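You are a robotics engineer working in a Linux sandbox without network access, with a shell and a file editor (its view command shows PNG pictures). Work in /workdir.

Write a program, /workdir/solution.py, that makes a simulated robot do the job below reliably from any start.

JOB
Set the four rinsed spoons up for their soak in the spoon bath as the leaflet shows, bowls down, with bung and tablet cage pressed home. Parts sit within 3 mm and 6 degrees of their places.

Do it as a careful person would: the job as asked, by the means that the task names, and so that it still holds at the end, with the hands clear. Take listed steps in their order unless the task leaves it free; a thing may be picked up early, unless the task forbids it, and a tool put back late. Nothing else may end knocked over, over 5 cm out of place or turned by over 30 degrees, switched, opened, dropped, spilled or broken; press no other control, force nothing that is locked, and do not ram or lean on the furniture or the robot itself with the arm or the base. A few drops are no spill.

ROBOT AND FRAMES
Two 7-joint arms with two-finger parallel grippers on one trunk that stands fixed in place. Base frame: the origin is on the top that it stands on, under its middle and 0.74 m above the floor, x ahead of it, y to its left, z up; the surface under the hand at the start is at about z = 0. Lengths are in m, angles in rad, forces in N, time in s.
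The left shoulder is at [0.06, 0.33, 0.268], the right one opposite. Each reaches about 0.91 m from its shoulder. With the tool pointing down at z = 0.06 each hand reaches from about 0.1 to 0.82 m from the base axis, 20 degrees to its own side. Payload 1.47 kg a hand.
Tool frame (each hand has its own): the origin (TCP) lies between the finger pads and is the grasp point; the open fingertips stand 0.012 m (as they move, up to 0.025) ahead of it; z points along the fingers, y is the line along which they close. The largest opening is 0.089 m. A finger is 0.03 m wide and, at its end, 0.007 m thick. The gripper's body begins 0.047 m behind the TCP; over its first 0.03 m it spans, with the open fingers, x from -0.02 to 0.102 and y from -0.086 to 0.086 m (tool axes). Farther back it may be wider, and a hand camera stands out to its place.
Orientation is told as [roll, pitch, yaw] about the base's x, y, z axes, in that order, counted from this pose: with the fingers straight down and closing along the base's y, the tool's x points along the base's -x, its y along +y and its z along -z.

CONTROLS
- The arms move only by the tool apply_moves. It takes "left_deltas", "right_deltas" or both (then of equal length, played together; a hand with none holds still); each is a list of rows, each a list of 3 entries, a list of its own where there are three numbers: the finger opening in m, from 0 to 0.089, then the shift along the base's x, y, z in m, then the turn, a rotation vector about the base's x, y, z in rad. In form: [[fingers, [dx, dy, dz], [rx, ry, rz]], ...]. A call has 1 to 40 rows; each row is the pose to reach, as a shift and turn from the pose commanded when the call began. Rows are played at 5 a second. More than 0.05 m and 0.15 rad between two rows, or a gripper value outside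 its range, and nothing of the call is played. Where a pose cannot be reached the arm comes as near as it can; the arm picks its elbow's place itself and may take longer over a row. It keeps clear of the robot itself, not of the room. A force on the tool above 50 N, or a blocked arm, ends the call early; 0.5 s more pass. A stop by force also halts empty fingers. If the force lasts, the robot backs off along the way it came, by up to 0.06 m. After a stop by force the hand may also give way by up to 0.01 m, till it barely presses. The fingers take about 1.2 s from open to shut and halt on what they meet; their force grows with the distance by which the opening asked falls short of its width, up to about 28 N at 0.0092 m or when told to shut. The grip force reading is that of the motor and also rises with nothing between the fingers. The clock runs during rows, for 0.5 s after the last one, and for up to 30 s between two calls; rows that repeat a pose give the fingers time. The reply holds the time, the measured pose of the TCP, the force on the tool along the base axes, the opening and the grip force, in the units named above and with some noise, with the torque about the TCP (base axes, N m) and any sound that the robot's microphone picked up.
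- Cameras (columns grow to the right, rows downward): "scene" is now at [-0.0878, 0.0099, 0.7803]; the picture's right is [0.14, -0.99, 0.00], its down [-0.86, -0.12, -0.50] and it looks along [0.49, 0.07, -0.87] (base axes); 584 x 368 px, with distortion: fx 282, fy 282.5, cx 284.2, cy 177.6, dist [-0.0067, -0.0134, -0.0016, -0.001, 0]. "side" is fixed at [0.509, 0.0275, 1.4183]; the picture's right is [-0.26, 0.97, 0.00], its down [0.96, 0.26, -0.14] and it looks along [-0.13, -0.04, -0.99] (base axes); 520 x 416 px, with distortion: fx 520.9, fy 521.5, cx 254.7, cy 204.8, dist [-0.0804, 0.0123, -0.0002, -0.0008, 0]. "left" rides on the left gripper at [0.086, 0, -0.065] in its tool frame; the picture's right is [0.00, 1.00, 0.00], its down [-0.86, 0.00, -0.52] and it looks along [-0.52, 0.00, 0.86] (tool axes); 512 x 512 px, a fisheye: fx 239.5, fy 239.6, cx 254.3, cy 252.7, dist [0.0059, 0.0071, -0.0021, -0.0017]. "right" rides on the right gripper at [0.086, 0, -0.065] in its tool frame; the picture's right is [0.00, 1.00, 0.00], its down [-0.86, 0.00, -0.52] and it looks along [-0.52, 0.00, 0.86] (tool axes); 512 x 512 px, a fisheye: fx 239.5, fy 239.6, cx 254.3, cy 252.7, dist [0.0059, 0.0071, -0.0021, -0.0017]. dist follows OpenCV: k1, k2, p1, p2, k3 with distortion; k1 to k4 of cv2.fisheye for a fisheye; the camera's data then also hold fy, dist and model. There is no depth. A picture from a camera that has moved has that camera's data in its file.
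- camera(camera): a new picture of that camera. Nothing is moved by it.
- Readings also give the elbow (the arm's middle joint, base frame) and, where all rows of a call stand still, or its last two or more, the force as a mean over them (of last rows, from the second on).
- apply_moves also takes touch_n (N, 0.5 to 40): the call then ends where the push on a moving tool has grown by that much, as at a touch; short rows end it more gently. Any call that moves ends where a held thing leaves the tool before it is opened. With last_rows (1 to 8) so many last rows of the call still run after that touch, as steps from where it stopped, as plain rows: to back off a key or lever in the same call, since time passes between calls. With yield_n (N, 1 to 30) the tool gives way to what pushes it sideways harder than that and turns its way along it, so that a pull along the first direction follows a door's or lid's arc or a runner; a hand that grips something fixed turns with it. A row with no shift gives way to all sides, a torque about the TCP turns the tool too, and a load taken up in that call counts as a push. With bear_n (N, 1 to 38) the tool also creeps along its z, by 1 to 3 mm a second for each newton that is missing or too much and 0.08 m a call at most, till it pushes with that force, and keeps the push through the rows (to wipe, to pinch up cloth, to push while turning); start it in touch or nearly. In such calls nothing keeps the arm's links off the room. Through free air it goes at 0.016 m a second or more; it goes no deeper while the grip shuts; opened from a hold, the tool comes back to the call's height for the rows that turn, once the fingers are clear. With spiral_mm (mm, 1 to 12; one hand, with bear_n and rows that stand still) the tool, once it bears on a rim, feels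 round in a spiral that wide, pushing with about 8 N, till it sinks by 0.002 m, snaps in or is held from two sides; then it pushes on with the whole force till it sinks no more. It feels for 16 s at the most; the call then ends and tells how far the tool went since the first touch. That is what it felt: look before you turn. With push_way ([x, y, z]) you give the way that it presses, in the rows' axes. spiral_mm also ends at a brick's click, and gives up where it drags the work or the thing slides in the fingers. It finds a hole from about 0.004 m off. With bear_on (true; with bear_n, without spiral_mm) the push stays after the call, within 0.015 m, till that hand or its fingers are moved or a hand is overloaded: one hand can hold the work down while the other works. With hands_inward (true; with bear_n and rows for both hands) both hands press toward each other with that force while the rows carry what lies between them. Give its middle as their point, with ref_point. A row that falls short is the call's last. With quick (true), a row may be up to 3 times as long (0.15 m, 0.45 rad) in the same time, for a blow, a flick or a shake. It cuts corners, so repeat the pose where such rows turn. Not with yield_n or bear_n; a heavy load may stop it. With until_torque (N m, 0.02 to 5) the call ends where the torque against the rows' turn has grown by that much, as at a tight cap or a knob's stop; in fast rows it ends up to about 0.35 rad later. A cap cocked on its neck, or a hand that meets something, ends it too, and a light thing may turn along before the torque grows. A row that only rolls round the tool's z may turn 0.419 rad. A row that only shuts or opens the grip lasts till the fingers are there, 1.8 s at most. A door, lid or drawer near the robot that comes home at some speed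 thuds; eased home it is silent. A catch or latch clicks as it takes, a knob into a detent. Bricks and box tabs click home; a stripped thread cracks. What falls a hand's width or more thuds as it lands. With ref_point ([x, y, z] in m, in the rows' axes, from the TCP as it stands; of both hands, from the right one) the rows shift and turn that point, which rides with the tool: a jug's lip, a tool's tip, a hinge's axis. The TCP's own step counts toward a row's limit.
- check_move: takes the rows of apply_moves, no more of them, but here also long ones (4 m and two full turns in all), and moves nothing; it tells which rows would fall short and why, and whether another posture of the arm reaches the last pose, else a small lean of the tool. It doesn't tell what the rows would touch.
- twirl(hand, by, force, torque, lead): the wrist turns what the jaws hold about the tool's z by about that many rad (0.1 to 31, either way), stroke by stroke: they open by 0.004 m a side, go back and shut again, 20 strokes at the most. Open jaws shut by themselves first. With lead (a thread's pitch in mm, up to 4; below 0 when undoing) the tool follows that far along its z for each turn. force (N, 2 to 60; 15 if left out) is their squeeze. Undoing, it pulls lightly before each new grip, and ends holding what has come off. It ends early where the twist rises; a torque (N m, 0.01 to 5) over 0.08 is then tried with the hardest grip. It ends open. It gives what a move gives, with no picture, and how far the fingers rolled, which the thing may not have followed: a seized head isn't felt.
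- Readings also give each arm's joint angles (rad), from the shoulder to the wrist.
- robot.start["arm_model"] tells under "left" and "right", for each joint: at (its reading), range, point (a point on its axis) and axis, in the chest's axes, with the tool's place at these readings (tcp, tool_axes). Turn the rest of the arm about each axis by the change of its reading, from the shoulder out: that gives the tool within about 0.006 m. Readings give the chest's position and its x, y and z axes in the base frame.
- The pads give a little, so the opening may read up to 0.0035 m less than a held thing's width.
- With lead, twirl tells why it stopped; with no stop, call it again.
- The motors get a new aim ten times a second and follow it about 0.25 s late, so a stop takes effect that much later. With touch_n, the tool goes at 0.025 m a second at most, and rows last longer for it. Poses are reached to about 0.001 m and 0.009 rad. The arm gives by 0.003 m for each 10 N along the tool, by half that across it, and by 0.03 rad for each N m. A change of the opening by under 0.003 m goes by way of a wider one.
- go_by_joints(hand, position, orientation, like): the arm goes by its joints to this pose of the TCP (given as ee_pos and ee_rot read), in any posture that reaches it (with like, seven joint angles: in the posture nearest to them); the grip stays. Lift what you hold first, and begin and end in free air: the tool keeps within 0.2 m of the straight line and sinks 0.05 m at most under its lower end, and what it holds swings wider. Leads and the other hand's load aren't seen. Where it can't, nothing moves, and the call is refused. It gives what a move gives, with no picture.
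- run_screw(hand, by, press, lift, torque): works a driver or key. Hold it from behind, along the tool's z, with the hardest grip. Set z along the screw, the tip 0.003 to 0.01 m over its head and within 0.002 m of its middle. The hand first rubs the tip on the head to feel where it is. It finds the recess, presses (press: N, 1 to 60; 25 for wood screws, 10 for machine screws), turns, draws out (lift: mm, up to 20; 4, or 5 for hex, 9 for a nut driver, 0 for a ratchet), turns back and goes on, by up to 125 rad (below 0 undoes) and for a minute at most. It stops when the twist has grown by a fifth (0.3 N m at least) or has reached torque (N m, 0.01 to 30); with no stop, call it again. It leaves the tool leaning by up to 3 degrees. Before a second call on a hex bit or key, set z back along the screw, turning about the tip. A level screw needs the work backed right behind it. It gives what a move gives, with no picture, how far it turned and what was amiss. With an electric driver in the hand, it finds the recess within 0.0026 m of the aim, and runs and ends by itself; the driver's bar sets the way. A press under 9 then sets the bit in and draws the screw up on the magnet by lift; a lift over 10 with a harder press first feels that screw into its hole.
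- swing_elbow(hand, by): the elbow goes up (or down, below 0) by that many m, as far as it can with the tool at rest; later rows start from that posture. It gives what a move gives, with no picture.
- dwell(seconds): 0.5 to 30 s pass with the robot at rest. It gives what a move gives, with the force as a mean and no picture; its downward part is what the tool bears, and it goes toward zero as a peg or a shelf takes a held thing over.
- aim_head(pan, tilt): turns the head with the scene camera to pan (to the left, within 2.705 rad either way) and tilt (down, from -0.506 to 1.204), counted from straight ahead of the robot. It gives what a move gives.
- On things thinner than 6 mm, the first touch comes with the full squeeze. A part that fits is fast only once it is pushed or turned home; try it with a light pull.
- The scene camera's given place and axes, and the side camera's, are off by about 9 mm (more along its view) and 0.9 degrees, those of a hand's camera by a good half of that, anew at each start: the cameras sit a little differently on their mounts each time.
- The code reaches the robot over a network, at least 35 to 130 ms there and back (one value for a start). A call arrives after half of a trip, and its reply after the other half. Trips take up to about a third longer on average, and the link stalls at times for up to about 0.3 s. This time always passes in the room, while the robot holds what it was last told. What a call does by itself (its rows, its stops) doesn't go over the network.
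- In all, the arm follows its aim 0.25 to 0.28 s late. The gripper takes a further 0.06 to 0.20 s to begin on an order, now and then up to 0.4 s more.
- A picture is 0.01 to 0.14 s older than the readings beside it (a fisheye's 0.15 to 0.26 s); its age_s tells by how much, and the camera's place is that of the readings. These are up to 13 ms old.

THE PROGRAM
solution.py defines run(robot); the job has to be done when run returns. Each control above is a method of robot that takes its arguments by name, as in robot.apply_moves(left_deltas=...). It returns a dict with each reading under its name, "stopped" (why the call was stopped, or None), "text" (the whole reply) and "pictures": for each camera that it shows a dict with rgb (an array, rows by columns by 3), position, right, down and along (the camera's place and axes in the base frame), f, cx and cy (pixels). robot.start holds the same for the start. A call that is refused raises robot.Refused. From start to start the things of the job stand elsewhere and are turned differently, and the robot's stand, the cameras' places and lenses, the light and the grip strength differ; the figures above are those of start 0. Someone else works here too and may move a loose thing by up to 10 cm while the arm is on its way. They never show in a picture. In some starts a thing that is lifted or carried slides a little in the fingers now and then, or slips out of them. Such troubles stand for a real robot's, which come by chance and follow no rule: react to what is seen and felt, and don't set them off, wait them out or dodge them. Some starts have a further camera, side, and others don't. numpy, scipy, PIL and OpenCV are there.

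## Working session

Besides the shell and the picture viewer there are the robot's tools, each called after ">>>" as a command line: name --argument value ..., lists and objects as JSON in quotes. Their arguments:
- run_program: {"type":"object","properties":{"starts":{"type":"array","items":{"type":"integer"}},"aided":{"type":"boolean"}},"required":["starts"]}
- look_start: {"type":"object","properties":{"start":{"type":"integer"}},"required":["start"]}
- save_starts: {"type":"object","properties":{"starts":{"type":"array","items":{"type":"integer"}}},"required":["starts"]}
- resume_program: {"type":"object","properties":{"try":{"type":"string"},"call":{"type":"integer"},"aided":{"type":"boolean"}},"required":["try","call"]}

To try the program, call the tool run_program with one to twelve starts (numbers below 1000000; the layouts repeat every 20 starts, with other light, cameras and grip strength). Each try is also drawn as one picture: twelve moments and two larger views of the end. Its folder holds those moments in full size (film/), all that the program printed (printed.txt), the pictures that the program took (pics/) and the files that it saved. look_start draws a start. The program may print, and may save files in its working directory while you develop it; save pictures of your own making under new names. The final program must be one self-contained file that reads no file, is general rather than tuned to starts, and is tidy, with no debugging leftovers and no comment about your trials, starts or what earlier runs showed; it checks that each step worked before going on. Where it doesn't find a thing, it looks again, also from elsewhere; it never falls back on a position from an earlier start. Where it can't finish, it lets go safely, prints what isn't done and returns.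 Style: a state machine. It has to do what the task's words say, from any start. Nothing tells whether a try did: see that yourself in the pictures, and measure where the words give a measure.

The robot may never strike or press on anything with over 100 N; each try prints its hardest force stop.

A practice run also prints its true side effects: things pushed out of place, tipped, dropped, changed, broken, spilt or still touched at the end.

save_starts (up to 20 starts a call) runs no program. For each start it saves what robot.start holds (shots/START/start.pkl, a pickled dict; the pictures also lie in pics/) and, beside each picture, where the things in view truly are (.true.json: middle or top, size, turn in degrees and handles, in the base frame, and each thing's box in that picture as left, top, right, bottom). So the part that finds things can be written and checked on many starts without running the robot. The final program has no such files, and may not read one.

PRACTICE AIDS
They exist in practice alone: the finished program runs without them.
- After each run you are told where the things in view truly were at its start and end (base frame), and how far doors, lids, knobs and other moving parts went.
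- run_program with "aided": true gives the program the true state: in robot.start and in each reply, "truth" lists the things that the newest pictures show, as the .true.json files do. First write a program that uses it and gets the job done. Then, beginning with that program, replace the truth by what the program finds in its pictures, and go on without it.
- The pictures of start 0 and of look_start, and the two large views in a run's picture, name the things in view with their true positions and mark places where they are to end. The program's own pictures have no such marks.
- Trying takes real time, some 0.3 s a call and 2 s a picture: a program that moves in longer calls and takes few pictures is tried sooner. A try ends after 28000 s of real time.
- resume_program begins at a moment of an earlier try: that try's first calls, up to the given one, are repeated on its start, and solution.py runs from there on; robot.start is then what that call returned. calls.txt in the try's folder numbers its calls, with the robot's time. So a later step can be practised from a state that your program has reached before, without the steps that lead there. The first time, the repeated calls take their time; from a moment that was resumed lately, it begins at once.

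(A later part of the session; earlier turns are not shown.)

>>> run_program --starts '[0,2,4,6,7,10,12,13,14,15,17]' --aided true

```text
start 0: the program ran to its end; ended at 71 s after 52 calls; force stops 0; side effects: none; picture: runs/006_start0/film.png
truly, at the start (base frame, m): spoon bath middle [0.282, 0.022, 0.026], turned -107.0 degrees; sterilising tablet middle [0.466, -0.031, 0.007], turned -120.0 degrees; blue comb middle [0.334, 0.18, 0.021], turned 0.0 degrees; white comb middle [0.334, 0.225, 0.021], turned 0.0 degrees; steel weight bar middle [0.367, 0.308, 0.019], turned -15.0 degrees; white dosing spoon middle [0.334, -0.207, 0.034], turned 0.0 degrees; brown dosing spoon middle [0.334, -0.317, 0.034], turned 0.0 degrees; brown dosing spoon middle [0.334, -0.152, 0.034], turned 0.0 degrees; red dosing spoon middle [0.334, -0.262, 0.034], turned 0.0 degrees; drain bung middle [0.515, -0.161, 0.008], turned 136.0 degrees; tablet cage middle [0.591, 0.338, 0.009], turned 83.0 degrees; handle board middle [0.449, 0.435, 0.089], turned 0.0 degrees; short divider middle [0.449, 0.475, 0.037], turned 0.0 degrees; short divider middle [0.449, 0.515, 0.037], turned 0.0 degrees; green bottle cap middle [0.286, 0.38, 0.008], turned 90.0 degrees; green bottle cap middle [0.286, 0.45, 0.008], turned 90.0 degrees
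truly, at the end (base frame, m): spoon bath middle [0.282, 0.022, 0.026], turned -107.0 degrees; sterilising tablet middle [0.466, -0.031, 0.007], turned -120.0 degrees; blue comb middle [0.334, 0.18, 0.021], turned 0.0 degrees; white comb middle [0.334, 0.225, 0.021], turned 0.0 degrees; steel weight bar middle [0.367, 0.308, 0.019], turned -15.0 degrees; white dosing spoon middle [0.334, -0.207, 0.034], turned 0.0 degrees; brown dosing spoon middle [0.334, -0.317, 0.034], turned 0.0 degrees; brown dosing spoon middle [0.334, -0.152, 0.034], turned 0.0 degrees; red dosing spoon middle [0.334, -0.262, 0.034], turned 0.0 degrees; drain bung middle [0.515, -0.161, 0.008], turned 136.0 degrees; tablet cage middle [0.591, 0.338, 0.009], turned 83.0 degrees; handle board middle [0.449, 0.435, 0.089], turned 0.0 degrees; yellow bottle cap middle [0.286, 0.52, 0.008], turned 90.0 degrees; green bottle cap middle [0.286, 0.45, 0.008], turned 90.0 degrees; short divider middle [0.449, 0.515, 0.037], turned 0.0 degrees; short divider middle [0.449, 0.475, 0.037], turned 0.0 degrees
truly, parts that move: red gift box left lid wing turns from 90 (shut) to 0 (open) degrees: 0 at the start, 0 to 0 on the way, 0 at the end; red gift box lid turns from 90 (shut) to 0 (open) degrees: -0 at the start, -0 to -0 on the way, -0 at the end; red gift box left back ear turns from 90 (shut) to 0 (open) degrees: 0 at the start, 0 to 0 on the way, 0 at the end; red gift box back wall turns from 90 (shut) to 0 (open) degrees: -0 at the start, -0 to -0 on the way, -0 at the end; red gift box lid flap turns from 90 (shut) to 0 (open) degrees: 0 at the start, 0 to 0 on the way, 0 at the end; red gift box left side turns from 90 (shut) to 0 (open) degrees: 0 at the start, 0 to 0 on the way, 0 at the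 end

start 2: the program ran to its end; ended at 73 s after 52 calls; force stops 0; side effects: none; picture: runs/006_start2/film.png
truly, at the start (base frame, m): spoon bath middle [0.233, 0.065, 0.026], turned 94.0 degrees; sterilising tablet middle [0.47, 0.386, 0.007], turned -79.0 degrees; blue comb middle [0.361, 0.206, 0.017], turned 4.0 degrees; white comb middle [0.334, 0.275, 0.021], turned 0.0 degrees; steel weight bar middle [0.334, 0.32, 0.023], turned 0.0 degrees; white dosing spoon middle [0.334, -0.158, 0.034], turned 0.0 degrees; brown dosing spoon middle [0.334, -0.268, 0.034], turned 0.0 degrees; brown dosing spoon middle [0.334, -0.102, 0.034], turned 0.0 degrees; red dosing spoon middle [0.334, -0.213, 0.034], turned 0.0 degrees; drain bung middle [0.489, -0.08, 0.008], turned 4.0 degrees; tablet cage middle [0.368, 0.422, 0.009], turned 168.0 degrees; handle board middle [0.449, 0.485, 0.089], turned 0.0 degrees; short divider middle [0.449, 0.525, 0.037], turned 0.0 degrees; green bottle cap middle [0.286, 0.43, 0.008], turned 90.0 degrees; short divider middle [0.449, 0.565, 0.037], turned 0.0 degrees; green bottle cap middle [0.286, 0.5, 0.008], turned 90.0 degrees
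truly, at the end (base frame, m): spoon bath middle [0.233, 0.065, 0.026], turned 94.0 degrees; sterilising tablet middle [0.47, 0.386, 0.007], turned -79.0 degrees; blue comb middle [0.361, 0.206, 0.017], turned 4.0 degrees; white comb middle [0.334, 0.275, 0.021], turned 0.0 degrees; steel weight bar middle [0.334, 0.32, 0.023], turned 0.0 degrees; white dosing spoon middle [0.334, -0.158, 0.034], turned 0.0 degrees; brown dosing spoon middle [0.334, -0.268, 0.034], turned 0.0 degrees; brown dosing spoon middle [0.334, -0.102, 0.034], turned 0.0 degrees; red dosing spoon middle [0.334, -0.213, 0.034], turned 0.0 degrees; drain bung middle [0.489, -0.08, 0.008], turned 4.0 degrees; tablet cage middle [0.368, 0.422, 0.009], turned 168.0 degrees; handle board middle [0.449, 0.485, 0.089], turned 0.0 degrees; green bottle cap middle [0.286, 0.5, 0.008], turned 90.0 degrees; green bottle cap middle [0.286, 0.43, 0.008], turned 90.0 degrees; yellow bottle cap middle [0.286, 0.57, 0.008], turned 90.0 degrees; short divider middle [0.449, 0.525, 0.037], turned 0.0 degrees
truly, parts that move: red gift box lid turns from 90 (shut) to 0 (open) degrees: -0 at the start, -0 to -0 on the way, -0 at the end; red gift box back wall turns from 90 (shut) to 0 (open) degrees: -0 at the start, -0 to -0 on the way, -0 at the end; red gift box left lid wing turns from 90 (shut) to 0 (open) degrees: 0 at the start, 0 to 0 on the way, 0 at the end; red gift box lid flap turns from 90 (shut) to 0 (open) degrees: 0 at the start, 0 to 0 on the way, 0 at the end; red gift box left back ear turns from 90 (shut) to 0 (open) degrees: 0 at the start, 0 to 0 on the way, 0 at the end; red gift box left side turns from 90 (shut) to 0 (open) degrees: 0 at the start, 0 to 0 on the way, 0 at the end

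start 4: the program ran to its end; ended at 72 s after 52 calls; force stops 0; side effects: none; picture: runs/006_start4/film.png
truly, at the start (base frame, m): spoon bath middle [0.208, 0.02, 0.026], turned 17.0 degrees; sterilising tablet middle [0.321, 0.395, 0.007], turned 143.0 degrees; blue comb middle [0.284, 0.18, 0.021], turned 0.0 degrees; white comb middle [0.284, 0.225, 0.021], turned 0.0 degrees; steel weight bar middle [0.284, 0.27, 0.023], turned 0.0 degrees; white dosing spoon middle [0.284, -0.207, 0.034], turned 0.0 degrees; brown dosing spoon middle [0.284, -0.317, 0.034], turned 0.0 degrees; brown dosing spoon middle [0.284, -0.152, 0.034], turned 0.0 degrees; red dosing spoon middle [0.284, -0.262, 0.034], turned 0.0 degrees; drain bung middle [0.488, -0.209, 0.008], turned 79.0 degrees; tablet cage middle [0.384, 0.091, 0.009], turned -88.0 degrees; spoon soak leaflet middle [0.606, 0.036, 0.133], turned -90.0 degrees; handle board middle [0.399, 0.435, 0.089], turned 0.0 degrees; green bottle cap middle [0.236, 0.38, 0.008], turned 90.0 degrees
truly, at the end (base frame, m): spoon bath middle [0.208, 0.02, 0.026], turned 17.0 degrees; sterilising tablet middle [0.321, 0.395, 0.007], turned 143.0 degrees; blue comb middle [0.284, 0.18, 0.021], turned 0.0 degrees; white comb middle [0.284, 0.225, 0.021], turned 0.0 degrees; steel weight bar middle [0.284, 0.27, 0.023], turned 0.0 degrees; white dosing spoon middle [0.284, -0.207, 0.034], turned 0.0 degrees; brown dosing spoon middle [0.284, -0.317, 0.034], turned 0.0 degrees; brown dosing spoon middle [0.284, -0.152, 0.034], turned 0.0 degrees; red dosing spoon middle [0.284, -0.262, 0.034], turned 0.0 degrees; drain bung middle [0.488, -0.209, 0.008], turned 79.0 degrees; tablet cage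 middle [0.384, 0.091, 0.009], turned -88.0 degrees; handle board middle [0.399, 0.435, 0.089], turned 0.0 degrees; short divider middle [0.399, 0.515, 0.037], turned 0.0 degrees; short divider middle [0.399, 0.475, 0.037], turned 0.0 degrees; yellow bottle cap middle [0.236, 0.52, 0.008], turned 90.0 degrees; gift box leaflet middle [0.513, -0.59, 0.133], turned -90.0 degrees
truly, parts that move: red gift box left lid wing turns from 90 (shut) to 0 (open) degrees: 0 at the start, 0 to 0 on the way, 0 at the end; red gift box lid turns from 90 (shut) to 0 (open) degrees: -0 at the start, -0 to -0 on the way, -0 at the end; red gift box lid flap turns from 90 (shut) to 0 (open) degrees: 0 at the start, 0 to 0 on the way, 0 at the end; red gift box left back ear turns from 90 (shut) to 0 (open) degrees: 0 at the start, 0 to 0 on the way, 0 at the end

start 6: the program ran to its end; ended at 74 s after 52 calls; force stops 0; side effects: none; picture: runs/006_start6/film.png
truly, at the start (base frame, m): spoon bath middle [0.218, 0.032, 0.026], turned 104.0 degrees; sterilising tablet middle [0.411, -0.053, 0.007], turned -41.0 degrees; blue comb middle [0.284, 0.18, 0.021], turned 0.0 degrees; white comb middle [0.284, 0.225, 0.021], turned 0.0 degrees; steel weight bar middle [0.285, 0.318, 0.019], turned 13.0 degrees; white dosing spoon middle [0.284, -0.207, 0.034], turned 0.0 degrees; brown dosing spoon middle [0.284, -0.317, 0.034], turned 0.0 degrees; brown dosing spoon middle [0.284, -0.152, 0.034], turned 0.0 degrees; red dosing spoon middle [0.284, -0.262, 0.034], turned 0.0 degrees; drain bung middle [0.466, -0.337, 0.008], turned -68.0 degrees; tablet cage middle [0.479, 0.32, 0.009], turned -35.0 degrees; spoon soak leaflet middle [0.606, -0.094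, 0.133], turned -92.0 degrees; handle board middle [0.399, 0.435, 0.089], turned 0.0 degrees; short divider middle [0.399, 0.475, 0.037], turned 0.0 degrees; green bottle cap middle [0.236, 0.38, 0.008], turned 90.0 degrees; short divider middle [0.399, 0.515, 0.037], turned 0.0 degrees
truly, at the end (base frame, m): spoon bath middle [0.218, 0.032, 0.026], turned 104.0 degrees; sterilising tablet middle [0.411, -0.053, 0.007], turned -41.0 degrees; blue comb middle [0.284, 0.18, 0.021], turned 0.0 degrees; white comb middle [0.284, 0.225, 0.021], turned 0.0 degrees; steel weight bar middle [0.285, 0.318, 0.019], turned 13.0 degrees; white dosing spoon middle [0.284, -0.207, 0.034], turned 0.0 degrees; brown dosing spoon middle [0.284, -0.317, 0.034], turned 0.0 degrees; brown dosing spoon middle [0.284, -0.152, 0.034], turned 0.0 degrees; red dosing spoon middle [0.284, -0.262, 0.034], turned 0.0 degrees; drain bung middle [0.466, -0.337, 0.008], turned -68.0 degrees; tablet cage middle [0.479, 0.32, 0.009], turned -35.0 degrees; handle board middle [0.399, 0.435, 0.089], turned 0.0 degrees; short divider middle [0.399, 0.515, 0.037], turned 0.0 degrees; short divider middle [0.399, 0.475, 0.037], turned 0.0 degrees; yellow bottle cap middle [0.236, 0.52, 0.008], turned 90.0 degrees; gift box leaflet middle [0.513, -0.59, 0.133], turned -90.0 degrees
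truly, parts that move: red gift box left lid wing turns from 90 (shut) to 0 (open) degrees: 0 at the start, 0 to 0 on the way, 0 at the end; red gift box lid turns from 90 (shut) to 0 (open) degrees: -0 at the start, -0 to -0 on the way, -0 at the end; red gift box lid flap turns from 90 (shut) to 0 (open) degrees: 0 at the start, 0 to 0 on the way, 0 at the end; red gift box left back ear turns from 90 (shut) to 0 (open) degrees: 0 at the start, 0 to 0 on the way, 0 at the end

start 7: the program ran to its end; ended at 72 s after 52 calls; force stops 0; side effects: none; picture: runs/006_start7/film.png
truly, at the start (base frame, m): spoon bath middle [0.24, 0.034, 0.026], turned -83.0 degrees; sterilising tablet middle [0.466, 0.342, 0.007], turned -44.0 degrees; blue comb middle [0.284, 0.18, 0.021], turned 0.0 degrees; white comb middle [0.284, 0.225, 0.021], turned 0.0 degrees; steel weight bar middle [0.284, 0.27, 0.023], turned 0.0 degrees; white dosing spoon middle [0.284, -0.208, 0.034], turned 0.0 degrees; brown dosing spoon middle [0.284, -0.318, 0.034], turned 0.0 degrees; brown dosing spoon middle [0.284, -0.152, 0.034], turned 0.0 degrees; red dosing spoon middle [0.284, -0.263, 0.034], turned 0.0 degrees; drain bung middle [0.412, -0.216, 0.008], turned 30.0 degrees; tablet cage middle [0.137, 0.207, 0.009], turned -55.0 degrees; spoon soak leaflet middle [0.601, -0.052, 0.133], turned -88.0 degrees; handle board middle [0.399, 0.435, 0.089], turned 0.0 degrees; green bottle cap middle [0.236, 0.38, 0.008], turned 90.0 degrees; yellow bottle cap middle [0.164, 0.38, 0.008], turned 90.0 degrees; short divider middle [0.399, 0.475, 0.037], turned 0.0 degrees
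truly, at the end (base frame, m): spoon bath middle [0.24, 0.034, 0.026], turned -83.0 degrees; sterilising tablet middle [0.466, 0.342, 0.007], turned -44.0 degrees; blue comb middle [0.284, 0.18, 0.021], turned 0.0 degrees; white comb middle [0.284, 0.225, 0.021], turned 0.0 degrees; steel weight bar middle [0.284, 0.27, 0.023], turned 0.0 degrees; white dosing spoon middle [0.284, -0.208, 0.034], turned 0.0 degrees; brown dosing spoon middle [0.284, -0.318, 0.034], turned 0.0 degrees; brown dosing spoon middle [0.284, -0.152, 0.034], turned 0.0 degrees; red dosing spoon middle [0.284, -0.263, 0.034], turned 0.0 degrees; drain bung middle [0.412, -0.216, 0.008], turned 30.0 degrees; tablet cage middle [0.137, 0.207, 0.009], turned -55.0 degrees; handle board middle [0.399, 0.435, 0.089], turned 0.0 degrees; short divider middle [0.399, 0.515, 0.037], turned 0.0 degrees; short divider middle [0.399, 0.475, 0.037], turned 0.0 degrees; yellow bottle cap middle [0.236, 0.52, 0.008], turned 90.0 degrees; gift box leaflet middle [0.513, -0.59, 0.133], turned -90.0 degrees
truly, parts that move: red gift box left lid wing turns from 90 (shut) to 0 (open) degrees: 0 at the start, 0 to 0 on the way, 0 at the end; red gift box lid turns from 90 (shut) to 0 (open) degrees: -0 at the start, -0 to -0 on the way, -0 at the end; red gift box lid flap turns from 90 (shut) to 0 (open) degrees: 0 at the start, 0 to 0 on the way, 0 at the end; red gift box left back ear turns from 90 (shut) to 0 (open) degrees: 0 at the start, 0 to 0 on the way, 0 at the end

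start 10: the program ran to its end; ended at 73 s after 52 calls; force stops 0; side effects: none; picture: runs/006_start10/film.png
truly, at the start (base frame, m): spoon bath middle [0.304, 0.014, 0.026], turned 86.0 degrees; sterilising tablet middle [0.098, 0.247, 0.007], turned -16.0 degrees; blue comb middle [0.284, 0.18, 0.021], turned 0.0 degrees; white comb middle [0.284, 0.225, 0.021], turned 0.0 degrees; steel weight bar middle [0.284, 0.27, 0.023], turned 0.0 degrees; white dosing spoon middle [0.284, -0.207, 0.034], turned 0.0 degrees; brown dosing spoon middle [0.284, -0.317, 0.034], turned 0.0 degrees; brown dosing spoon middle [0.284, -0.152, 0.034], turned 0.0 degrees; red dosing spoon middle [0.284, -0.262, 0.034], turned 0.0 degrees; drain bung middle [0.486, -0.283, 0.008], turned 88.0 degrees; tablet cage middle [0.457, 0.338, 0.009], turned 115.0 degrees; handle board middle [0.399, 0.435, 0.089], turned 0.0 degrees; short divider middle [0.399, 0.475, 0.037], turned 0.0 degrees; spoon soak leaflet middle [0.619, -0.011, 0.133], turned -87.0 degrees; green bottle cap middle [0.236, 0.38, 0.008], turned 90.0 degrees; short divider middle [0.399, 0.515, 0.037], turned 0.0 degrees
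truly, at the end (base frame, m): spoon bath middle [0.304, 0.014, 0.026], turned 86.0 degrees; sterilising tablet middle [0.098, 0.247, 0.007], turned -16.0 degrees; blue comb middle [0.284, 0.18, 0.021], turned 0.0 degrees; white comb middle [0.284, 0.225, 0.021], turned 0.0 degrees; steel weight bar middle [0.284, 0.27, 0.023], turned 0.0 degrees; white dosing spoon middle [0.284, -0.207, 0.034], turned 0.0 degrees; brown dosing spoon middle [0.284, -0.317, 0.034], turned 0.0 degrees; brown dosing spoon middle [0.284, -0.152, 0.034], turned 0.0 degrees; red dosing spoon middle [0.284, -0.262, 0.034], turned 0.0 degrees; drain bung middle [0.486, -0.283, 0.008], turned 88.0 degrees; tablet cage middle [0.457, 0.338, 0.009], turned 115.0 degrees; handle board middle [0.399, 0.435, 0.089], turned 0.0 degrees; short divider middle [0.399, 0.515, 0.037], turned 0.0 degrees; short divider middle [0.399, 0.475, 0.037], turned 0.0 degrees; yellow bottle cap middle [0.236, 0.52, 0.008], turned 90.0 degrees; gift box leaflet middle [0.513, -0.59, 0.133], turned -90.0 degrees
truly, parts that move: red gift box left lid wing turns from 90 (shut) to 0 (open) degrees: 0 at the start, 0 to 0 on the way, 0 at the end; red gift box lid turns from 90 (shut) to 0 (open) degrees: -0 at the start, -0 to -0 on the way, -0 at the end; red gift box lid flap turns from 90 (shut) to 0 (open) degrees: 0 at the start, 0 to 0 on the way, 0 at the end; red gift box left back ear turns from 90 (shut) to 0 (open) degrees: 0 at the start, 0 to 0 on the way, 0 at the end

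start 12: the program ran to its end; ended at 72 s after 52 calls; force stops 0; side effects: none; picture: runs/006_start12/film.png
truly, at the start (base frame, m): spoon bath middle [0.34, 0.01, 0.026], turned 8.0 degrees; sterilising tablet middle [0.475, 0.206, 0.007], turned 86.0 degrees; blue comb middle [0.334, 0.18, 0.021], turned 0.0 degrees; white comb middle [0.334, 0.225, 0.021], turned 0.0 degrees; steel weight bar middle [0.334, 0.27, 0.023], turned 0.0 degrees; white dosing spoon middle [0.334, -0.207, 0.034], turned 0.0 degrees; brown dosing spoon middle [0.334, -0.317, 0.034], turned 0.0 degrees; brown dosing spoon middle [0.334, -0.152, 0.034], turned 0.0 degrees; red dosing spoon middle [0.334, -0.262, 0.034], turned 0.0 degrees; drain bung middle [0.525, 0.138, 0.008], turned -152.0 degrees; tablet cage middle [0.538, 0.288, 0.009], turned -107.0 degrees; handle board middle [0.449, 0.435, 0.089], turned 0.0 degrees; spoon soak leaflet middle [0.674, 0.019, 0.133], turned -90.0 degrees; green bottle cap middle [0.286, 0.38, 0.008], turned 90.0 degrees; short divider middle [0.449, 0.475, 0.037], turned 0.0 degrees; yellow bottle cap middle [0.214, 0.38, 0.008], turned 90.0 degrees
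truly, at the end (base frame, m): spoon bath middle [0.34, 0.01, 0.026], turned 8.0 degrees; sterilising tablet middle [0.475, 0.206, 0.007], turned 86.0 degrees; blue comb middle [0.334, 0.18, 0.021], turned 0.0 degrees; white comb middle [0.334, 0.225, 0.021], turned 0.0 degrees; steel weight bar middle [0.334, 0.27, 0.023], turned 0.0 degrees; white dosing spoon middle [0.334, -0.207, 0.034], turned 0.0 degrees; brown dosing spoon middle [0.334, -0.317, 0.034], turned 0.0 degrees; brown dosing spoon middle [0.334, -0.152, 0.034], turned 0.0 degrees; red dosing spoon middle [0.334, -0.262, 0.034], turned 0.0 degrees; drain bung middle [0.525, 0.138, 0.008], turned -152.0 degrees; tablet cage middle [0.538, 0.288, 0.009], turned -107.0 degrees; handle board middle [0.449, 0.435, 0.089], turned 0.0 degrees; yellow bottle cap middle [0.286, 0.52, 0.008], turned 90.0 degrees; green bottle cap middle [0.286, 0.45, 0.008], turned 90.0 degrees; short divider middle [0.449, 0.515, 0.037], turned 0.0 degrees; short divider middle [0.449, 0.475, 0.037], turned 0.0 degrees
truly, parts that move: red gift box left lid wing turns from 90 (shut) to 0 (open) degrees: 0 at the start, 0 to 0 on the way, 0 at the end; red gift box lid turns from 90 (shut) to 0 (open) degrees: -0 at the start, -0 to -0 on the way, -0 at the end; red gift box left back ear turns from 90 (shut) to 0 (open) degrees: 0 at the start, 0 to 0 on the way, 0 at the end; red gift box back wall turns from 90 (shut) to 0 (open) degrees: -0 at the start, -0 to -0 on the way, -0 at the end; red gift box lid flap turns from 90 (shut) to 0 (open) degrees: 0 at the start, 0 to 0 on the way, 0 at the end; red gift box left side turns from 90 (shut) to 0 (open) degrees: 0 at the start, 0 to 0 on the way, 0 at the end

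start 13: the program ran to its end; ended at 73 s after 52 calls; force stops 0; side effects: none; picture: runs/006_start13/film.png
truly, at the start (base frame, m): spoon bath middle [0.283, 0.012, 0.026], turned -88.0 degrees; sterilising tablet middle [0.46, 0.022, 0.007], turned -177.0 degrees; blue comb middle [0.364, 0.149, 0.017], turned 4.0 degrees; white comb middle [0.284, 0.225, 0.021], turned 0.0 degrees; steel weight bar middle [0.284, 0.27, 0.023], turned 0.0 degrees; white dosing spoon middle [0.284, -0.207, 0.034], turned 0.0 degrees; brown dosing spoon middle [0.284, -0.317, 0.034], turned 0.0 degrees; brown dosing spoon middle [0.284, -0.152, 0.034], turned 0.0 degrees; red dosing spoon middle [0.284, -0.262, 0.034], turned 0.0 degrees; drain bung middle [0.478, -0.229, 0.008], turned -97.0 degrees; tablet cage middle [0.461, 0.078, 0.009], turned 91.0 degrees; spoon soak leaflet middle [0.612, 0.124, 0.133], turned -87.0 degrees; handle board middle [0.399, 0.435, 0.089], turned 0.0 degrees; green bottle cap middle [0.236, 0.38, 0.008], turned 90.0 degrees; short divider middle [0.399, 0.475, 0.037], turned 0.0 degrees; yellow bottle cap middle [0.164, 0.38, 0.008], turned 90.0 degrees
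truly, at the end (base frame, m): spoon bath middle [0.283, 0.012, 0.026], turned -88.0 degrees; sterilising tablet middle [0.46, 0.022, 0.007], turned -177.0 degrees; blue comb middle [0.364, 0.149, 0.017], turned 4.0 degrees; white comb middle [0.284, 0.225, 0.021], turned 0.0 degrees; steel weight bar middle [0.284, 0.27, 0.023], turned 0.0 degrees; white dosing spoon middle [0.284, -0.207, 0.034], turned 0.0 degrees; brown dosing spoon middle [0.284, -0.317, 0.034], turned 0.0 degrees; brown dosing spoon middle [0.284, -0.152, 0.034], turned 0.0 degrees; red dosing spoon middle [0.284, -0.262, 0.034], turned 0.0 degrees; drain bung middle [0.478, -0.229, 0.008], turned -97.0 degrees; tablet cage middle [0.461, 0.078, 0.009], turned 91.0 degrees; handle board middle [0.399, 0.435, 0.089], turned 0.0 degrees; short divider middle [0.399, 0.515, 0.037], turned 0.0 degrees; short divider middle [0.399, 0.475, 0.037], turned 0.0 degrees; yellow bottle cap middle [0.236, 0.52, 0.008], turned 90.0 degrees; gift box leaflet middle [0.513, -0.59, 0.133], turned -90.0 degrees
truly, parts that move: red gift box left lid wing turns from 90 (shut) to 0 (open) degrees: 0 at the start, 0 to 0 on the way, 0 at the end; red gift box lid turns from 90 (shut) to 0 (open) degrees: -0 at the start, -0 to -0 on the way, -0 at the end; red gift box lid flap turns from 90 (shut) to 0 (open) degrees: 0 at the start, 0 to 0 on the way, 0 at the end; red gift box left back ear turns from 90 (shut) to 0 (open) degrees: 0 at the start, 0 to 0 on the way, 0 at the end

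start 14: the program ran to its end; ended at 72 s after 52 calls; force stops 0; side effects: none; picture: runs/006_start14/film.png
truly, at the start (base frame, m): spoon bath middle [0.344, 0.046, 0.026], turned -92.0 degrees; sterilising tablet middle [0.339, 0.197, 0.007], turned -179.0 degrees; blue comb middle [0.284, 0.23, 0.021], turned 0.0 degrees; white comb middle [0.284, 0.275, 0.021], turned 0.0 degrees; steel weight bar middle [0.247, 0.365, 0.019], turned 6.0 degrees; white dosing spoon middle [0.284, -0.157, 0.034], turned 0.0 degrees; brown dosing spoon middle [0.284, -0.267, 0.034], turned 0.0 degrees; brown dosing spoon middle [0.284, -0.102, 0.034], turned 0.0 degrees; red dosing spoon middle [0.284, -0.212, 0.034], turned 0.0 degrees; drain bung middle [0.476, -0.146, 0.008], turned 3.0 degrees; tablet cage middle [0.397, 0.361, 0.009], turned -56.0 degrees; wooden bottle carrier middle [0.304, 0.72, 0.031], turned -90.0 degrees; short divider middle [0.399, 0.565, 0.037], turned 0.0 degrees; yellow bottle cap middle [0.236, 0.57, 0.008], turned 90.0 degrees; handle board middle [0.399, 0.485, 0.089], turned 0.0 degrees; short divider middle [0.399, 0.525, 0.037], turned 0.0 degrees
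truly, at the end (base frame, m): spoon bath middle [0.344, 0.046, 0.026], turned -92.0 degrees; sterilising tablet middle [0.339, 0.197, 0.007], turned -179.0 degrees; blue comb middle [0.284, 0.23, 0.021], turned 0.0 degrees; white comb middle [0.284, 0.275, 0.021], turned 0.0 degrees; steel weight bar middle [0.247, 0.365, 0.019], turned 6.0 degrees; white dosing spoon middle [0.284, -0.157, 0.034], turned 0.0 degrees; brown dosing spoon middle [0.284, -0.267, 0.034], turned 0.0 degrees; brown dosing spoon middle [0.284, -0.102, 0.034], turned 0.0 degrees; red dosing spoon middle [0.284, -0.212, 0.034], turned 0.0 degrees; drain bung middle [0.476, -0.146, 0.008], turned 3.0 degrees; tablet cage middle [0.397, 0.361, 0.009], turned -56.0 degrees; handle board middle [0.399, 0.485, 0.089], turned 0.0 degrees; short divider middle [0.399, 0.525, 0.037], turned 0.0 degrees; short divider middle [0.399, 0.565, 0.037], turned 0.0 degrees; gift box leaflet middle [0.513, -0.54, 0.133], turned -90.0 degrees; green bottle cap middle [0.236, 0.5, 0.008], turned 90.0 degrees
truly, parts that move: red gift box lid turns from 90 (shut) to 0 (open) degrees: -0 at the start, -0 to -0 on the way, -0 at the end; red gift box lid flap turns from 90 (shut) to 0 (open) degrees: 0 at the start, 0 to 0 on the way, 0 at the end; red gift box left lid wing turns from 90 (shut) to 0 (open) degrees: 0 at the start, 0 to 0 on the way, 0 at the end; red gift box left back ear turns from 90 (shut) to 0 (open) degrees: 0 at the start, 0 to 0 on the way, 0 at the end

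start 15: the program ran to its end; ended at 71 s after 52 calls; force stops 0; side effects: none; picture: runs/006_start15/film.png
truly, at the start (base frame, m): spoon bath middle [0.317, -0.034, 0.026], turned -17.0 degrees; sterilising tablet middle [0.48, 0.109, 0.007], turned 81.0 degrees; blue comb middle [0.334, 0.13, 0.021], turned 0.0 degrees; white comb middle [0.334, 0.175, 0.021], turned 0.0 degrees; steel weight bar middle [0.334, 0.22, 0.023], turned 0.0 degrees; white dosing spoon middle [0.334, -0.257, 0.034], turned 0.0 degrees; brown dosing spoon middle [0.334, -0.367, 0.034], turned 0.0 degrees; brown dosing spoon middle [0.334, -0.202, 0.034], turned 0.0 degrees; red dosing spoon middle [0.334, -0.312, 0.034], turned 0.0 degrees; drain bung middle [0.383, -0.433, 0.008], turned 58.0 degrees; tablet cage middle [0.495, -0.027, 0.009], turned 11.0 degrees; handle board middle [0.449, 0.385, 0.089], turned 0.0 degrees; spoon soak leaflet middle [0.665, -0.043, 0.133], turned -93.0 degrees; green bottle cap middle [0.286, 0.33, 0.008], turned 90.0 degrees; yellow bottle cap middle [0.214, 0.33, 0.008], turned 90.0 degrees
truly, at the end (base frame, m): spoon bath middle [0.317, -0.034, 0.026], turned -17.0 degrees; sterilising tablet middle [0.48, 0.109, 0.007], turned 81.0 degrees; blue comb middle [0.334, 0.13, 0.021], turned 0.0 degrees; white comb middle [0.334, 0.175, 0.021], turned 0.0 degrees; steel weight bar middle [0.334, 0.22, 0.023], turned 0.0 degrees; white dosing spoon middle [0.334, -0.257, 0.034], turned 0.0 degrees; brown dosing spoon middle [0.334, -0.367, 0.034], turned 0.0 degrees; brown dosing spoon middle [0.334, -0.202, 0.034], turned 0.0 degrees; red dosing spoon middle [0.334, -0.312, 0.034], turned 0.0 degrees; drain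 bung middle [0.383, -0.433, 0.008], turned 58.0 degrees; tablet cage middle [0.495, -0.027, 0.009], turned 11.0 degrees; handle board middle [0.449, 0.385, 0.089], turned 0.0 degrees; yellow bottle cap middle [0.286, 0.47, 0.008], turned 90.0 degrees; short divider middle [0.449, 0.465, 0.037], turned 0.0 degrees; red gift box left lid wing middle [0.32, -0.505, 0.002], turned to 0.0 degrees (shut 90.0, open 0.0); wooden bottle carrier middle [0.354, 0.62, 0.031], turned -90.0 degrees
truly, parts that move: red gift box left lid wing turns from 90 (shut) to 0 (open) degrees: 0 at the start, 0 to 0 on the way, 0 at the end; red gift box left back ear turns from 90 (shut) to 0 (open) degrees: 0 at the start, 0 to 0 on the way, 0 at the end; red gift box lid turns from 90 (shut) to 0 (open) degrees: -0 at the start, -0 to -0 on the way, -0 at the end; red gift box back wall turns from 90 (shut) to 0 (open) degrees: -0 at the start, -0 to -0 on the way, -0 at the end; red gift box lid flap turns from 90 (shut) to 0 (open) degrees: 0 at the start, 0 to 0 on the way, 0 at the end

start 17: the program ran to its end; ended at 71 s after 52 calls; force stops 0; side effects: none; picture: runs/006_start17/film.png
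truly, at the start (base frame, m): spoon bath middle [0.265, 0.032, 0.026], turned -87.0 degrees; sterilising tablet middle [0.472, -0.097, 0.007], turned 83.0 degrees; blue comb middle [0.284, 0.18, 0.021], turned 0.0 degrees; white comb middle [0.284, 0.225, 0.021], turned 0.0 degrees; steel weight bar middle [0.242, 0.301, 0.019], turned 18.0 degrees; white dosing spoon middle [0.284, -0.208, 0.034], turned 0.0 degrees; brown dosing spoon middle [0.284, -0.318, 0.034], turned 0.0 degrees; brown dosing spoon middle [0.284, -0.152, 0.034], turned 0.0 degrees; red dosing spoon middle [0.284, -0.263, 0.034], turned 0.0 degrees; drain bung middle [0.194, -0.128, 0.008], turned 107.0 degrees; tablet cage middle [0.474, 0.195, 0.009], turned -163.0 degrees; spoon soak leaflet middle [0.624, -0.026, 0.133], turned -91.0 degrees; handle board middle [0.399, 0.435, 0.089], turned 0.0 degrees; short divider middle [0.399, 0.475, 0.037], turned 0.0 degrees; green bottle cap middle [0.236, 0.38, 0.008], turned 90.0 degrees; short divider middle [0.399, 0.515, 0.037], turned 0.0 degrees
truly, at the end (base frame, m): spoon bath middle [0.265, 0.032, 0.026], turned -87.0 degrees; sterilising tablet middle [0.472, -0.097, 0.007], turned 83.0 degrees; blue comb middle [0.284, 0.18, 0.021], turned 0.0 degrees; white comb middle [0.284, 0.225, 0.021], turned 0.0 degrees; steel weight bar middle [0.242, 0.301, 0.019], turned 18.0 degrees; white dosing spoon middle [0.284, -0.208, 0.034], turned 0.0 degrees; brown dosing spoon middle [0.284, -0.318, 0.034], turned 0.0 degrees; brown dosing spoon middle [0.284, -0.152, 0.034], turned 0.0 degrees; red dosing spoon middle [0.284, -0.263, 0.034], turned 0.0 degrees; drain bung middle [0.194, -0.128, 0.008], turned 107.0 degrees; tablet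 cage middle [0.474, 0.195, 0.009], turned -163.0 degrees; handle board middle [0.399, 0.435, 0.089], turned 0.0 degrees; short divider middle [0.399, 0.515, 0.037], turned 0.0 degrees; short divider middle [0.399, 0.475, 0.037], turned 0.0 degrees; yellow bottle cap middle [0.236, 0.52, 0.008], turned 90.0 degrees; gift box leaflet middle [0.513, -0.59, 0.133], turned -90.0 degrees
truly, parts that move: red gift box left lid wing turns from 90 (shut) to 0 (open) degrees: 0 at the start, 0 to 0 on the way, 0 at the end; red gift box lid turns from 90 (shut) to 0 (open) degrees: -0 at the start, -0 to -0 on the way, -0 at the end; red gift box lid flap turns from 90 (shut) to 0 (open) degrees: 0 at the start, 0 to 0 on the way, 0 at the end; red gift box left back ear turns from 90 (shut) to 0 (open) degrees: 0 at the start, 0 to 0 on the way, 0 at the end
```

```bash
cd /workdir && ls -la && cat src/motion.py && cat geo.py && cat mont.py
```

```text
total 68
drwxr-xr-x  8 agent agent 4096 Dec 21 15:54 .
drwxr-xr-x 22 root  root  4096 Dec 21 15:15 ..
drwx------  3 agent agent 4096 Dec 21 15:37 .config
-rw-r--r--  1 agent agent 2341 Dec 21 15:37 ba.py
-rw-r--r--  1 agent agent 4136 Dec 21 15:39 fit0.py
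-rw-r--r--  1 agent agent 1788 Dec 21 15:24 geo.py
-rw-r--r--  1 agent agent 1213 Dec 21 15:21 lib0.py
-rw-r--r--  1 agent agent 1289 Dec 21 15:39 mont.py
drwxr-xr-x  2 agent agent 4096 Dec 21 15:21 pics
drwxr-xr-x 17 agent agent 4096 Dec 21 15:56 runs
drwxr-xr-x 22 agent agent 4096 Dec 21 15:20 shots
-rw-r--r--  1 agent agent 5704 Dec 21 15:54 solution.py
drwxr-xr-x  2 agent agent 4096 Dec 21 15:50 src
drwxr-xr-x  3 agent agent 4096 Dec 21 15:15 start0
-rw-r--r--  1 agent agent  546 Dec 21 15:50 t_ik.py
import numpy as np, cv2
from scipy.spatial.transform import Rotation
UP = np.array([0.0, 0.0, 1.0])
TOOL_DOWN = np.diag([-1.0, 1.0, -1.0])
def wrap(angle): return (angle + np.pi) % (2 * np.pi) - np.pi
def turn(vector): return cv2.Rodrigues(np.asarray(vector, float))[0]
def turn_vector(matrix): return Rotation.from_matrix(matrix).as_rotvec()
def heading(yaw): return np.array([np.cos(yaw), np.sin(yaw), 0.0])
def tool_axes(yaw, pitch=0.0, roll=0.0): return Rotation.from_euler("xyz", [roll, pitch, yaw]).as_matrix() @ TOOL_DOWN
def tip_reach(opening): return np.sqrt(0.055 ** 2 - (opening / 2 - 0.0089) ** 2) - 0.0298
class Arm:
    def __init__(self, robot, side):
        self.robot, self.side = robot, side
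        self.model = {k: np.array(v) for k, v in robot.start["arm_model"][side].items()}
        self.chest = np.array(robot.start["chest position"])
        self.shoulder = self.model["point"][0] + self.chest
        self.grip = 0.089
        self.take(robot.start)
    def take(self, reply):
        self.reply = reply
        self.pos = np.array(reply[self.side + "_ee_pos"])
        roll, pitch, self.yaw = reply[self.side + "_ee_rot"]
        self.axes = tool_axes(self.yaw, pitch, roll)
        self.width = reply[self.side + "_grip_width"]
        self.joints = np.array(reply[self.side + "_joint angles"])
        self.force = np.array(reply.get(self.side + "_mean force", reply[self.side + "_ft_force"]))
        self.torque = np.array(reply[self.side + "_torque"])
        return reply
    def forward(self, joints):
        m, rot, shift, lines = self.model, np.eye(3), self.chest.copy(), []
        for point, axis, angle in zip(m["point"], m["axis"], joints - m["at"]):
            lines.append((rot @ point + shift, rot @ axis))
            step = turn(axis * angle)
            rot, shift = rot @ step, shift + rot @ (point - step @ point)
        pos = rot @ m["tcp"] + shift
        points, axes = map(np.array, zip(*lines))
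        return pos, rot @ m["tool_axes"].T, np.vstack([np.cross(axes, pos - points).T, axes.T])
    def posture(self, pos, axes):
        """Joint angles with the elbow as high as the joint limits allow, and their cost."""
        mirror = -self.model["axis"][0][2]
        bearing = np.arctan2(*(pos - self.shoulder)[1::-1])
        yaw = np.arctan2(-axes[0, 1], axes[1, 1])
        low, high = self.model["range"].T + np.array([[0.1], [-0.1]])
        best = (np.inf, None)
        for swivel in (0.0, -0.7):
            q = np.array([-mirror * bearing - swivel, -0.3, swivel, 2.2, swivel / 2, 1.2, mirror * wrap(yaw - bearing + np.pi)])
            for step in range(40):
                p, r, jac = self.forward(q)
                error = np.r_[pos - p, cv2.Rodrigues(axes @ r.T)[0].ravel()]
                weight = np.array([0, 0, 1, 0, 1, 0, 0]) + 400.0 * ((q < low) | (q > high))
                wish = np.where(weight > 1, np.clip(q, low, high), 0) - q
                dq = np.linalg.solve(1e6 * jac.T @ jac + np.diag(weight + 2), 1e6 * jac.T @ error + weight * wish)
                q = q + dq * min(1.0, 0.4 / np.abs(dq).max())
                if np.abs(dq).max() < 0.004:
                    break
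            excess = np.maximum(low - q, q - high).max()
            if np.linalg.norm(error) < 0.002 and excess < 0.06:
                cost = q[2] ** 2 + q[4] ** 2 + 4 * max(0, abs(q[6]) - 2.5) + 4 * max(0, 0.9 - q[3]) + 2 * max(0, q[3] - 2.8)
                best = min(best, (cost, q), key=lambda b: b[0])
                if cost < 0.3:
                    break
        return best
    def rows(self, rows, **options):
        return self.take(self.robot.apply_moves(**{self.side + "_deltas": rows}, **options))
    def move(self, pos, axes=None, grip=None, step=0.03, rest=0, **options):
        self.grip = self.grip if grip is None else grip
        shift = np.asarray(pos) - self.pos
        spin = np.zeros(3) if axes is None else turn_vector(axes @ self.axes.T)
        count = int(min(40 - rest, max(np.linalg.norm(shift) / step, np.linalg.norm(spin) / 0.12) + 1))
        parts = [(i + 1) / count for i in range(count)] + [1.0] * rest
        return self.rows([[float(self.grip), (shift * k).tolist(), (spin * k).tolist()] for k in parts], **options)
    def swing(self, pos, axes):
        cost, joints = self.posture(np.asarray(pos), axes)
        angles = Rotation.from_matrix(axes @ TOOL_DOWN).as_euler("xyz")
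        return self.take(self.robot.go_by_joints(hand=self.side, position=list(map(float, pos)), orientation=angles.tolist(), like=joints.tolist()))
import numpy as np, cv2, json, pickle, glob
from scipy.spatial.transform import Rotation as Rot
def load(png):
    c=json.load(open(png[:-4]+'.json')); c={k:(np.array(v) if isinstance(v,list) else v) for k,v in c.items()}
    c['rgb']=cv2.imread(png)[:,:,::-1].copy(); return c
def axes(c):
    M=np.array([c['right'],c['down'],c['along']]);u,s,vt=np.linalg.svd(M);return u@vt
def proj(c,P,R=None,t=None):
    R=axes(c) if R is None else R;t=c['position'] if t is None else t
    q=(np.asarray(P,float)-t)@R.T;d=c['dist']
    if c['model']=='fisheye':
        r=np.hypot(q[...,0],q[...,1])+1e-12;th=np.arctan2(r,q[...,2]);t2=th*th
        td=th*(1+t2*(d[0]+t2*(d[1]+t2*(d[2]+t2*d[3]))));x=q[...,0]*td/r;y=q[...,1]*td/r
    else:
        x=q[...,0]/q[...,2];y=q[...,1]/q[...,2];r2=x*x+y*y;k=1+r2*(d[0]+r2*(d[1]+r2*d[4]))
        x,y=x*k+2*d[2]*x*y+d[3]*(r2+2*x*x),y*k+d[2]*(r2+2*y*y)+2*d[3]*x*y
    return np.stack([c['f']*x+c['cx'],c['fy']*y+c['cy']],-1)
def ray(c,uv,R=None):
    R=axes(c) if R is None else R
    uv=np.asarray(uv,float);x=(uv[...,0]-c['cx'])/c['f'];y=(uv[...,1]-c['cy'])/c['fy'];d=c['dist']
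    td=np.hypot(x,y)+1e-12;th=td.copy()
    for _ in range(8):
        t2=th*th;th=td/(1+t2*(d[0]+t2*(d[1]+t2*(d[2]+t2*d[3]))))
    return np.stack([np.sin(th)*x/td,np.sin(th)*y/td,np.cos(th)],-1)@R
def warp(c,o,u,v,w,h,res,R=None,t=None):
    a,b=np.meshgrid((np.arange(w)-w/2)*res,(np.arange(h)-h/2)*res)
    P=np.array(o)+a[...,None]*np.array(u)+b[...,None]*np.array(v)
    m=proj(c,P,R,t).astype(np.float32)
    return cv2.remap(c['rgb'][:,:,::-1].copy(),m[...,0],m[...,1],cv2.INTER_CUBIC)
def tri(cs,uvs):
    A=np.zeros((3,3));b=np.zeros(3)
    for c,uv in zip(cs,uvs):
        d=ray(c,uv);M=np.eye(3)-np.outer(d,d);A+=M;b+=M@c['position']
    return np.linalg.solve(A,b)
import cv2,numpy as np,sys
def mont(files,out,cols,scale=1.0,labels=None):
    ims=[cv2.imread(f) if isinstance(f,str) else f for f in files]
    ims=[cv2.resize(i,None,fx=scale,fy=scale,interpolation=cv2.INTER_CUBIC if scale>1 else cv2.INTER_AREA) for i in ims]
    h=max(i.shape[0] for i in ims);w=max(i.shape[1] for i in ims)
    rows=(len(ims)+cols-1)//cols
    M=np.zeros((rows*h,cols*w,3),np.uint8)
    for k,i in enumerate(ims):
        r,c=divmod(k,cols);M[r*h:r*h+i.shape[0],c*w:c*w+i.shape[1]]=i
        if labels: cv2.putText(M,str(labels[k]),(c*w+4,r*h+18),0,0.6,(0,255,255),2)
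    cv2.imwrite(out,M)
def enh(i,p=99.7):
    i=cv2.imread(i) if isinstance(i,str) else i
    return (255*np.clip(i/np.percentile(i,p),0,1)**0.8).astype(np.uint8)
def grid(im,res,c0,sg=(1,-1),step=0.01,col=(0,0,255),lab=1):
    h,w=im.shape[:2];o=im.copy()
    for ax,n in ((0,w),(1,h)):
        lo,hi=sorted((c0[ax]-n/2*res,c0[ax]+n/2*res))
        for k in range(int(np.ceil(lo/step)),int(hi/step)+1):
            q=int(round(n/2+sg[ax]*(k*step-c0[ax])/res))
            cv2.line(o,(q,0) if ax==0 else (0,q),(q,h) if ax==0 else (w,q),col,1)
            if k%lab==0: cv2.putText(im,f'{k*step*1000:.0f}',(q+1,12) if ax==0 else (1,q-2),0,0.4,(0,255,255),1)
    return cv2.addWeighted(im,0.7,o,0.3,0)
```

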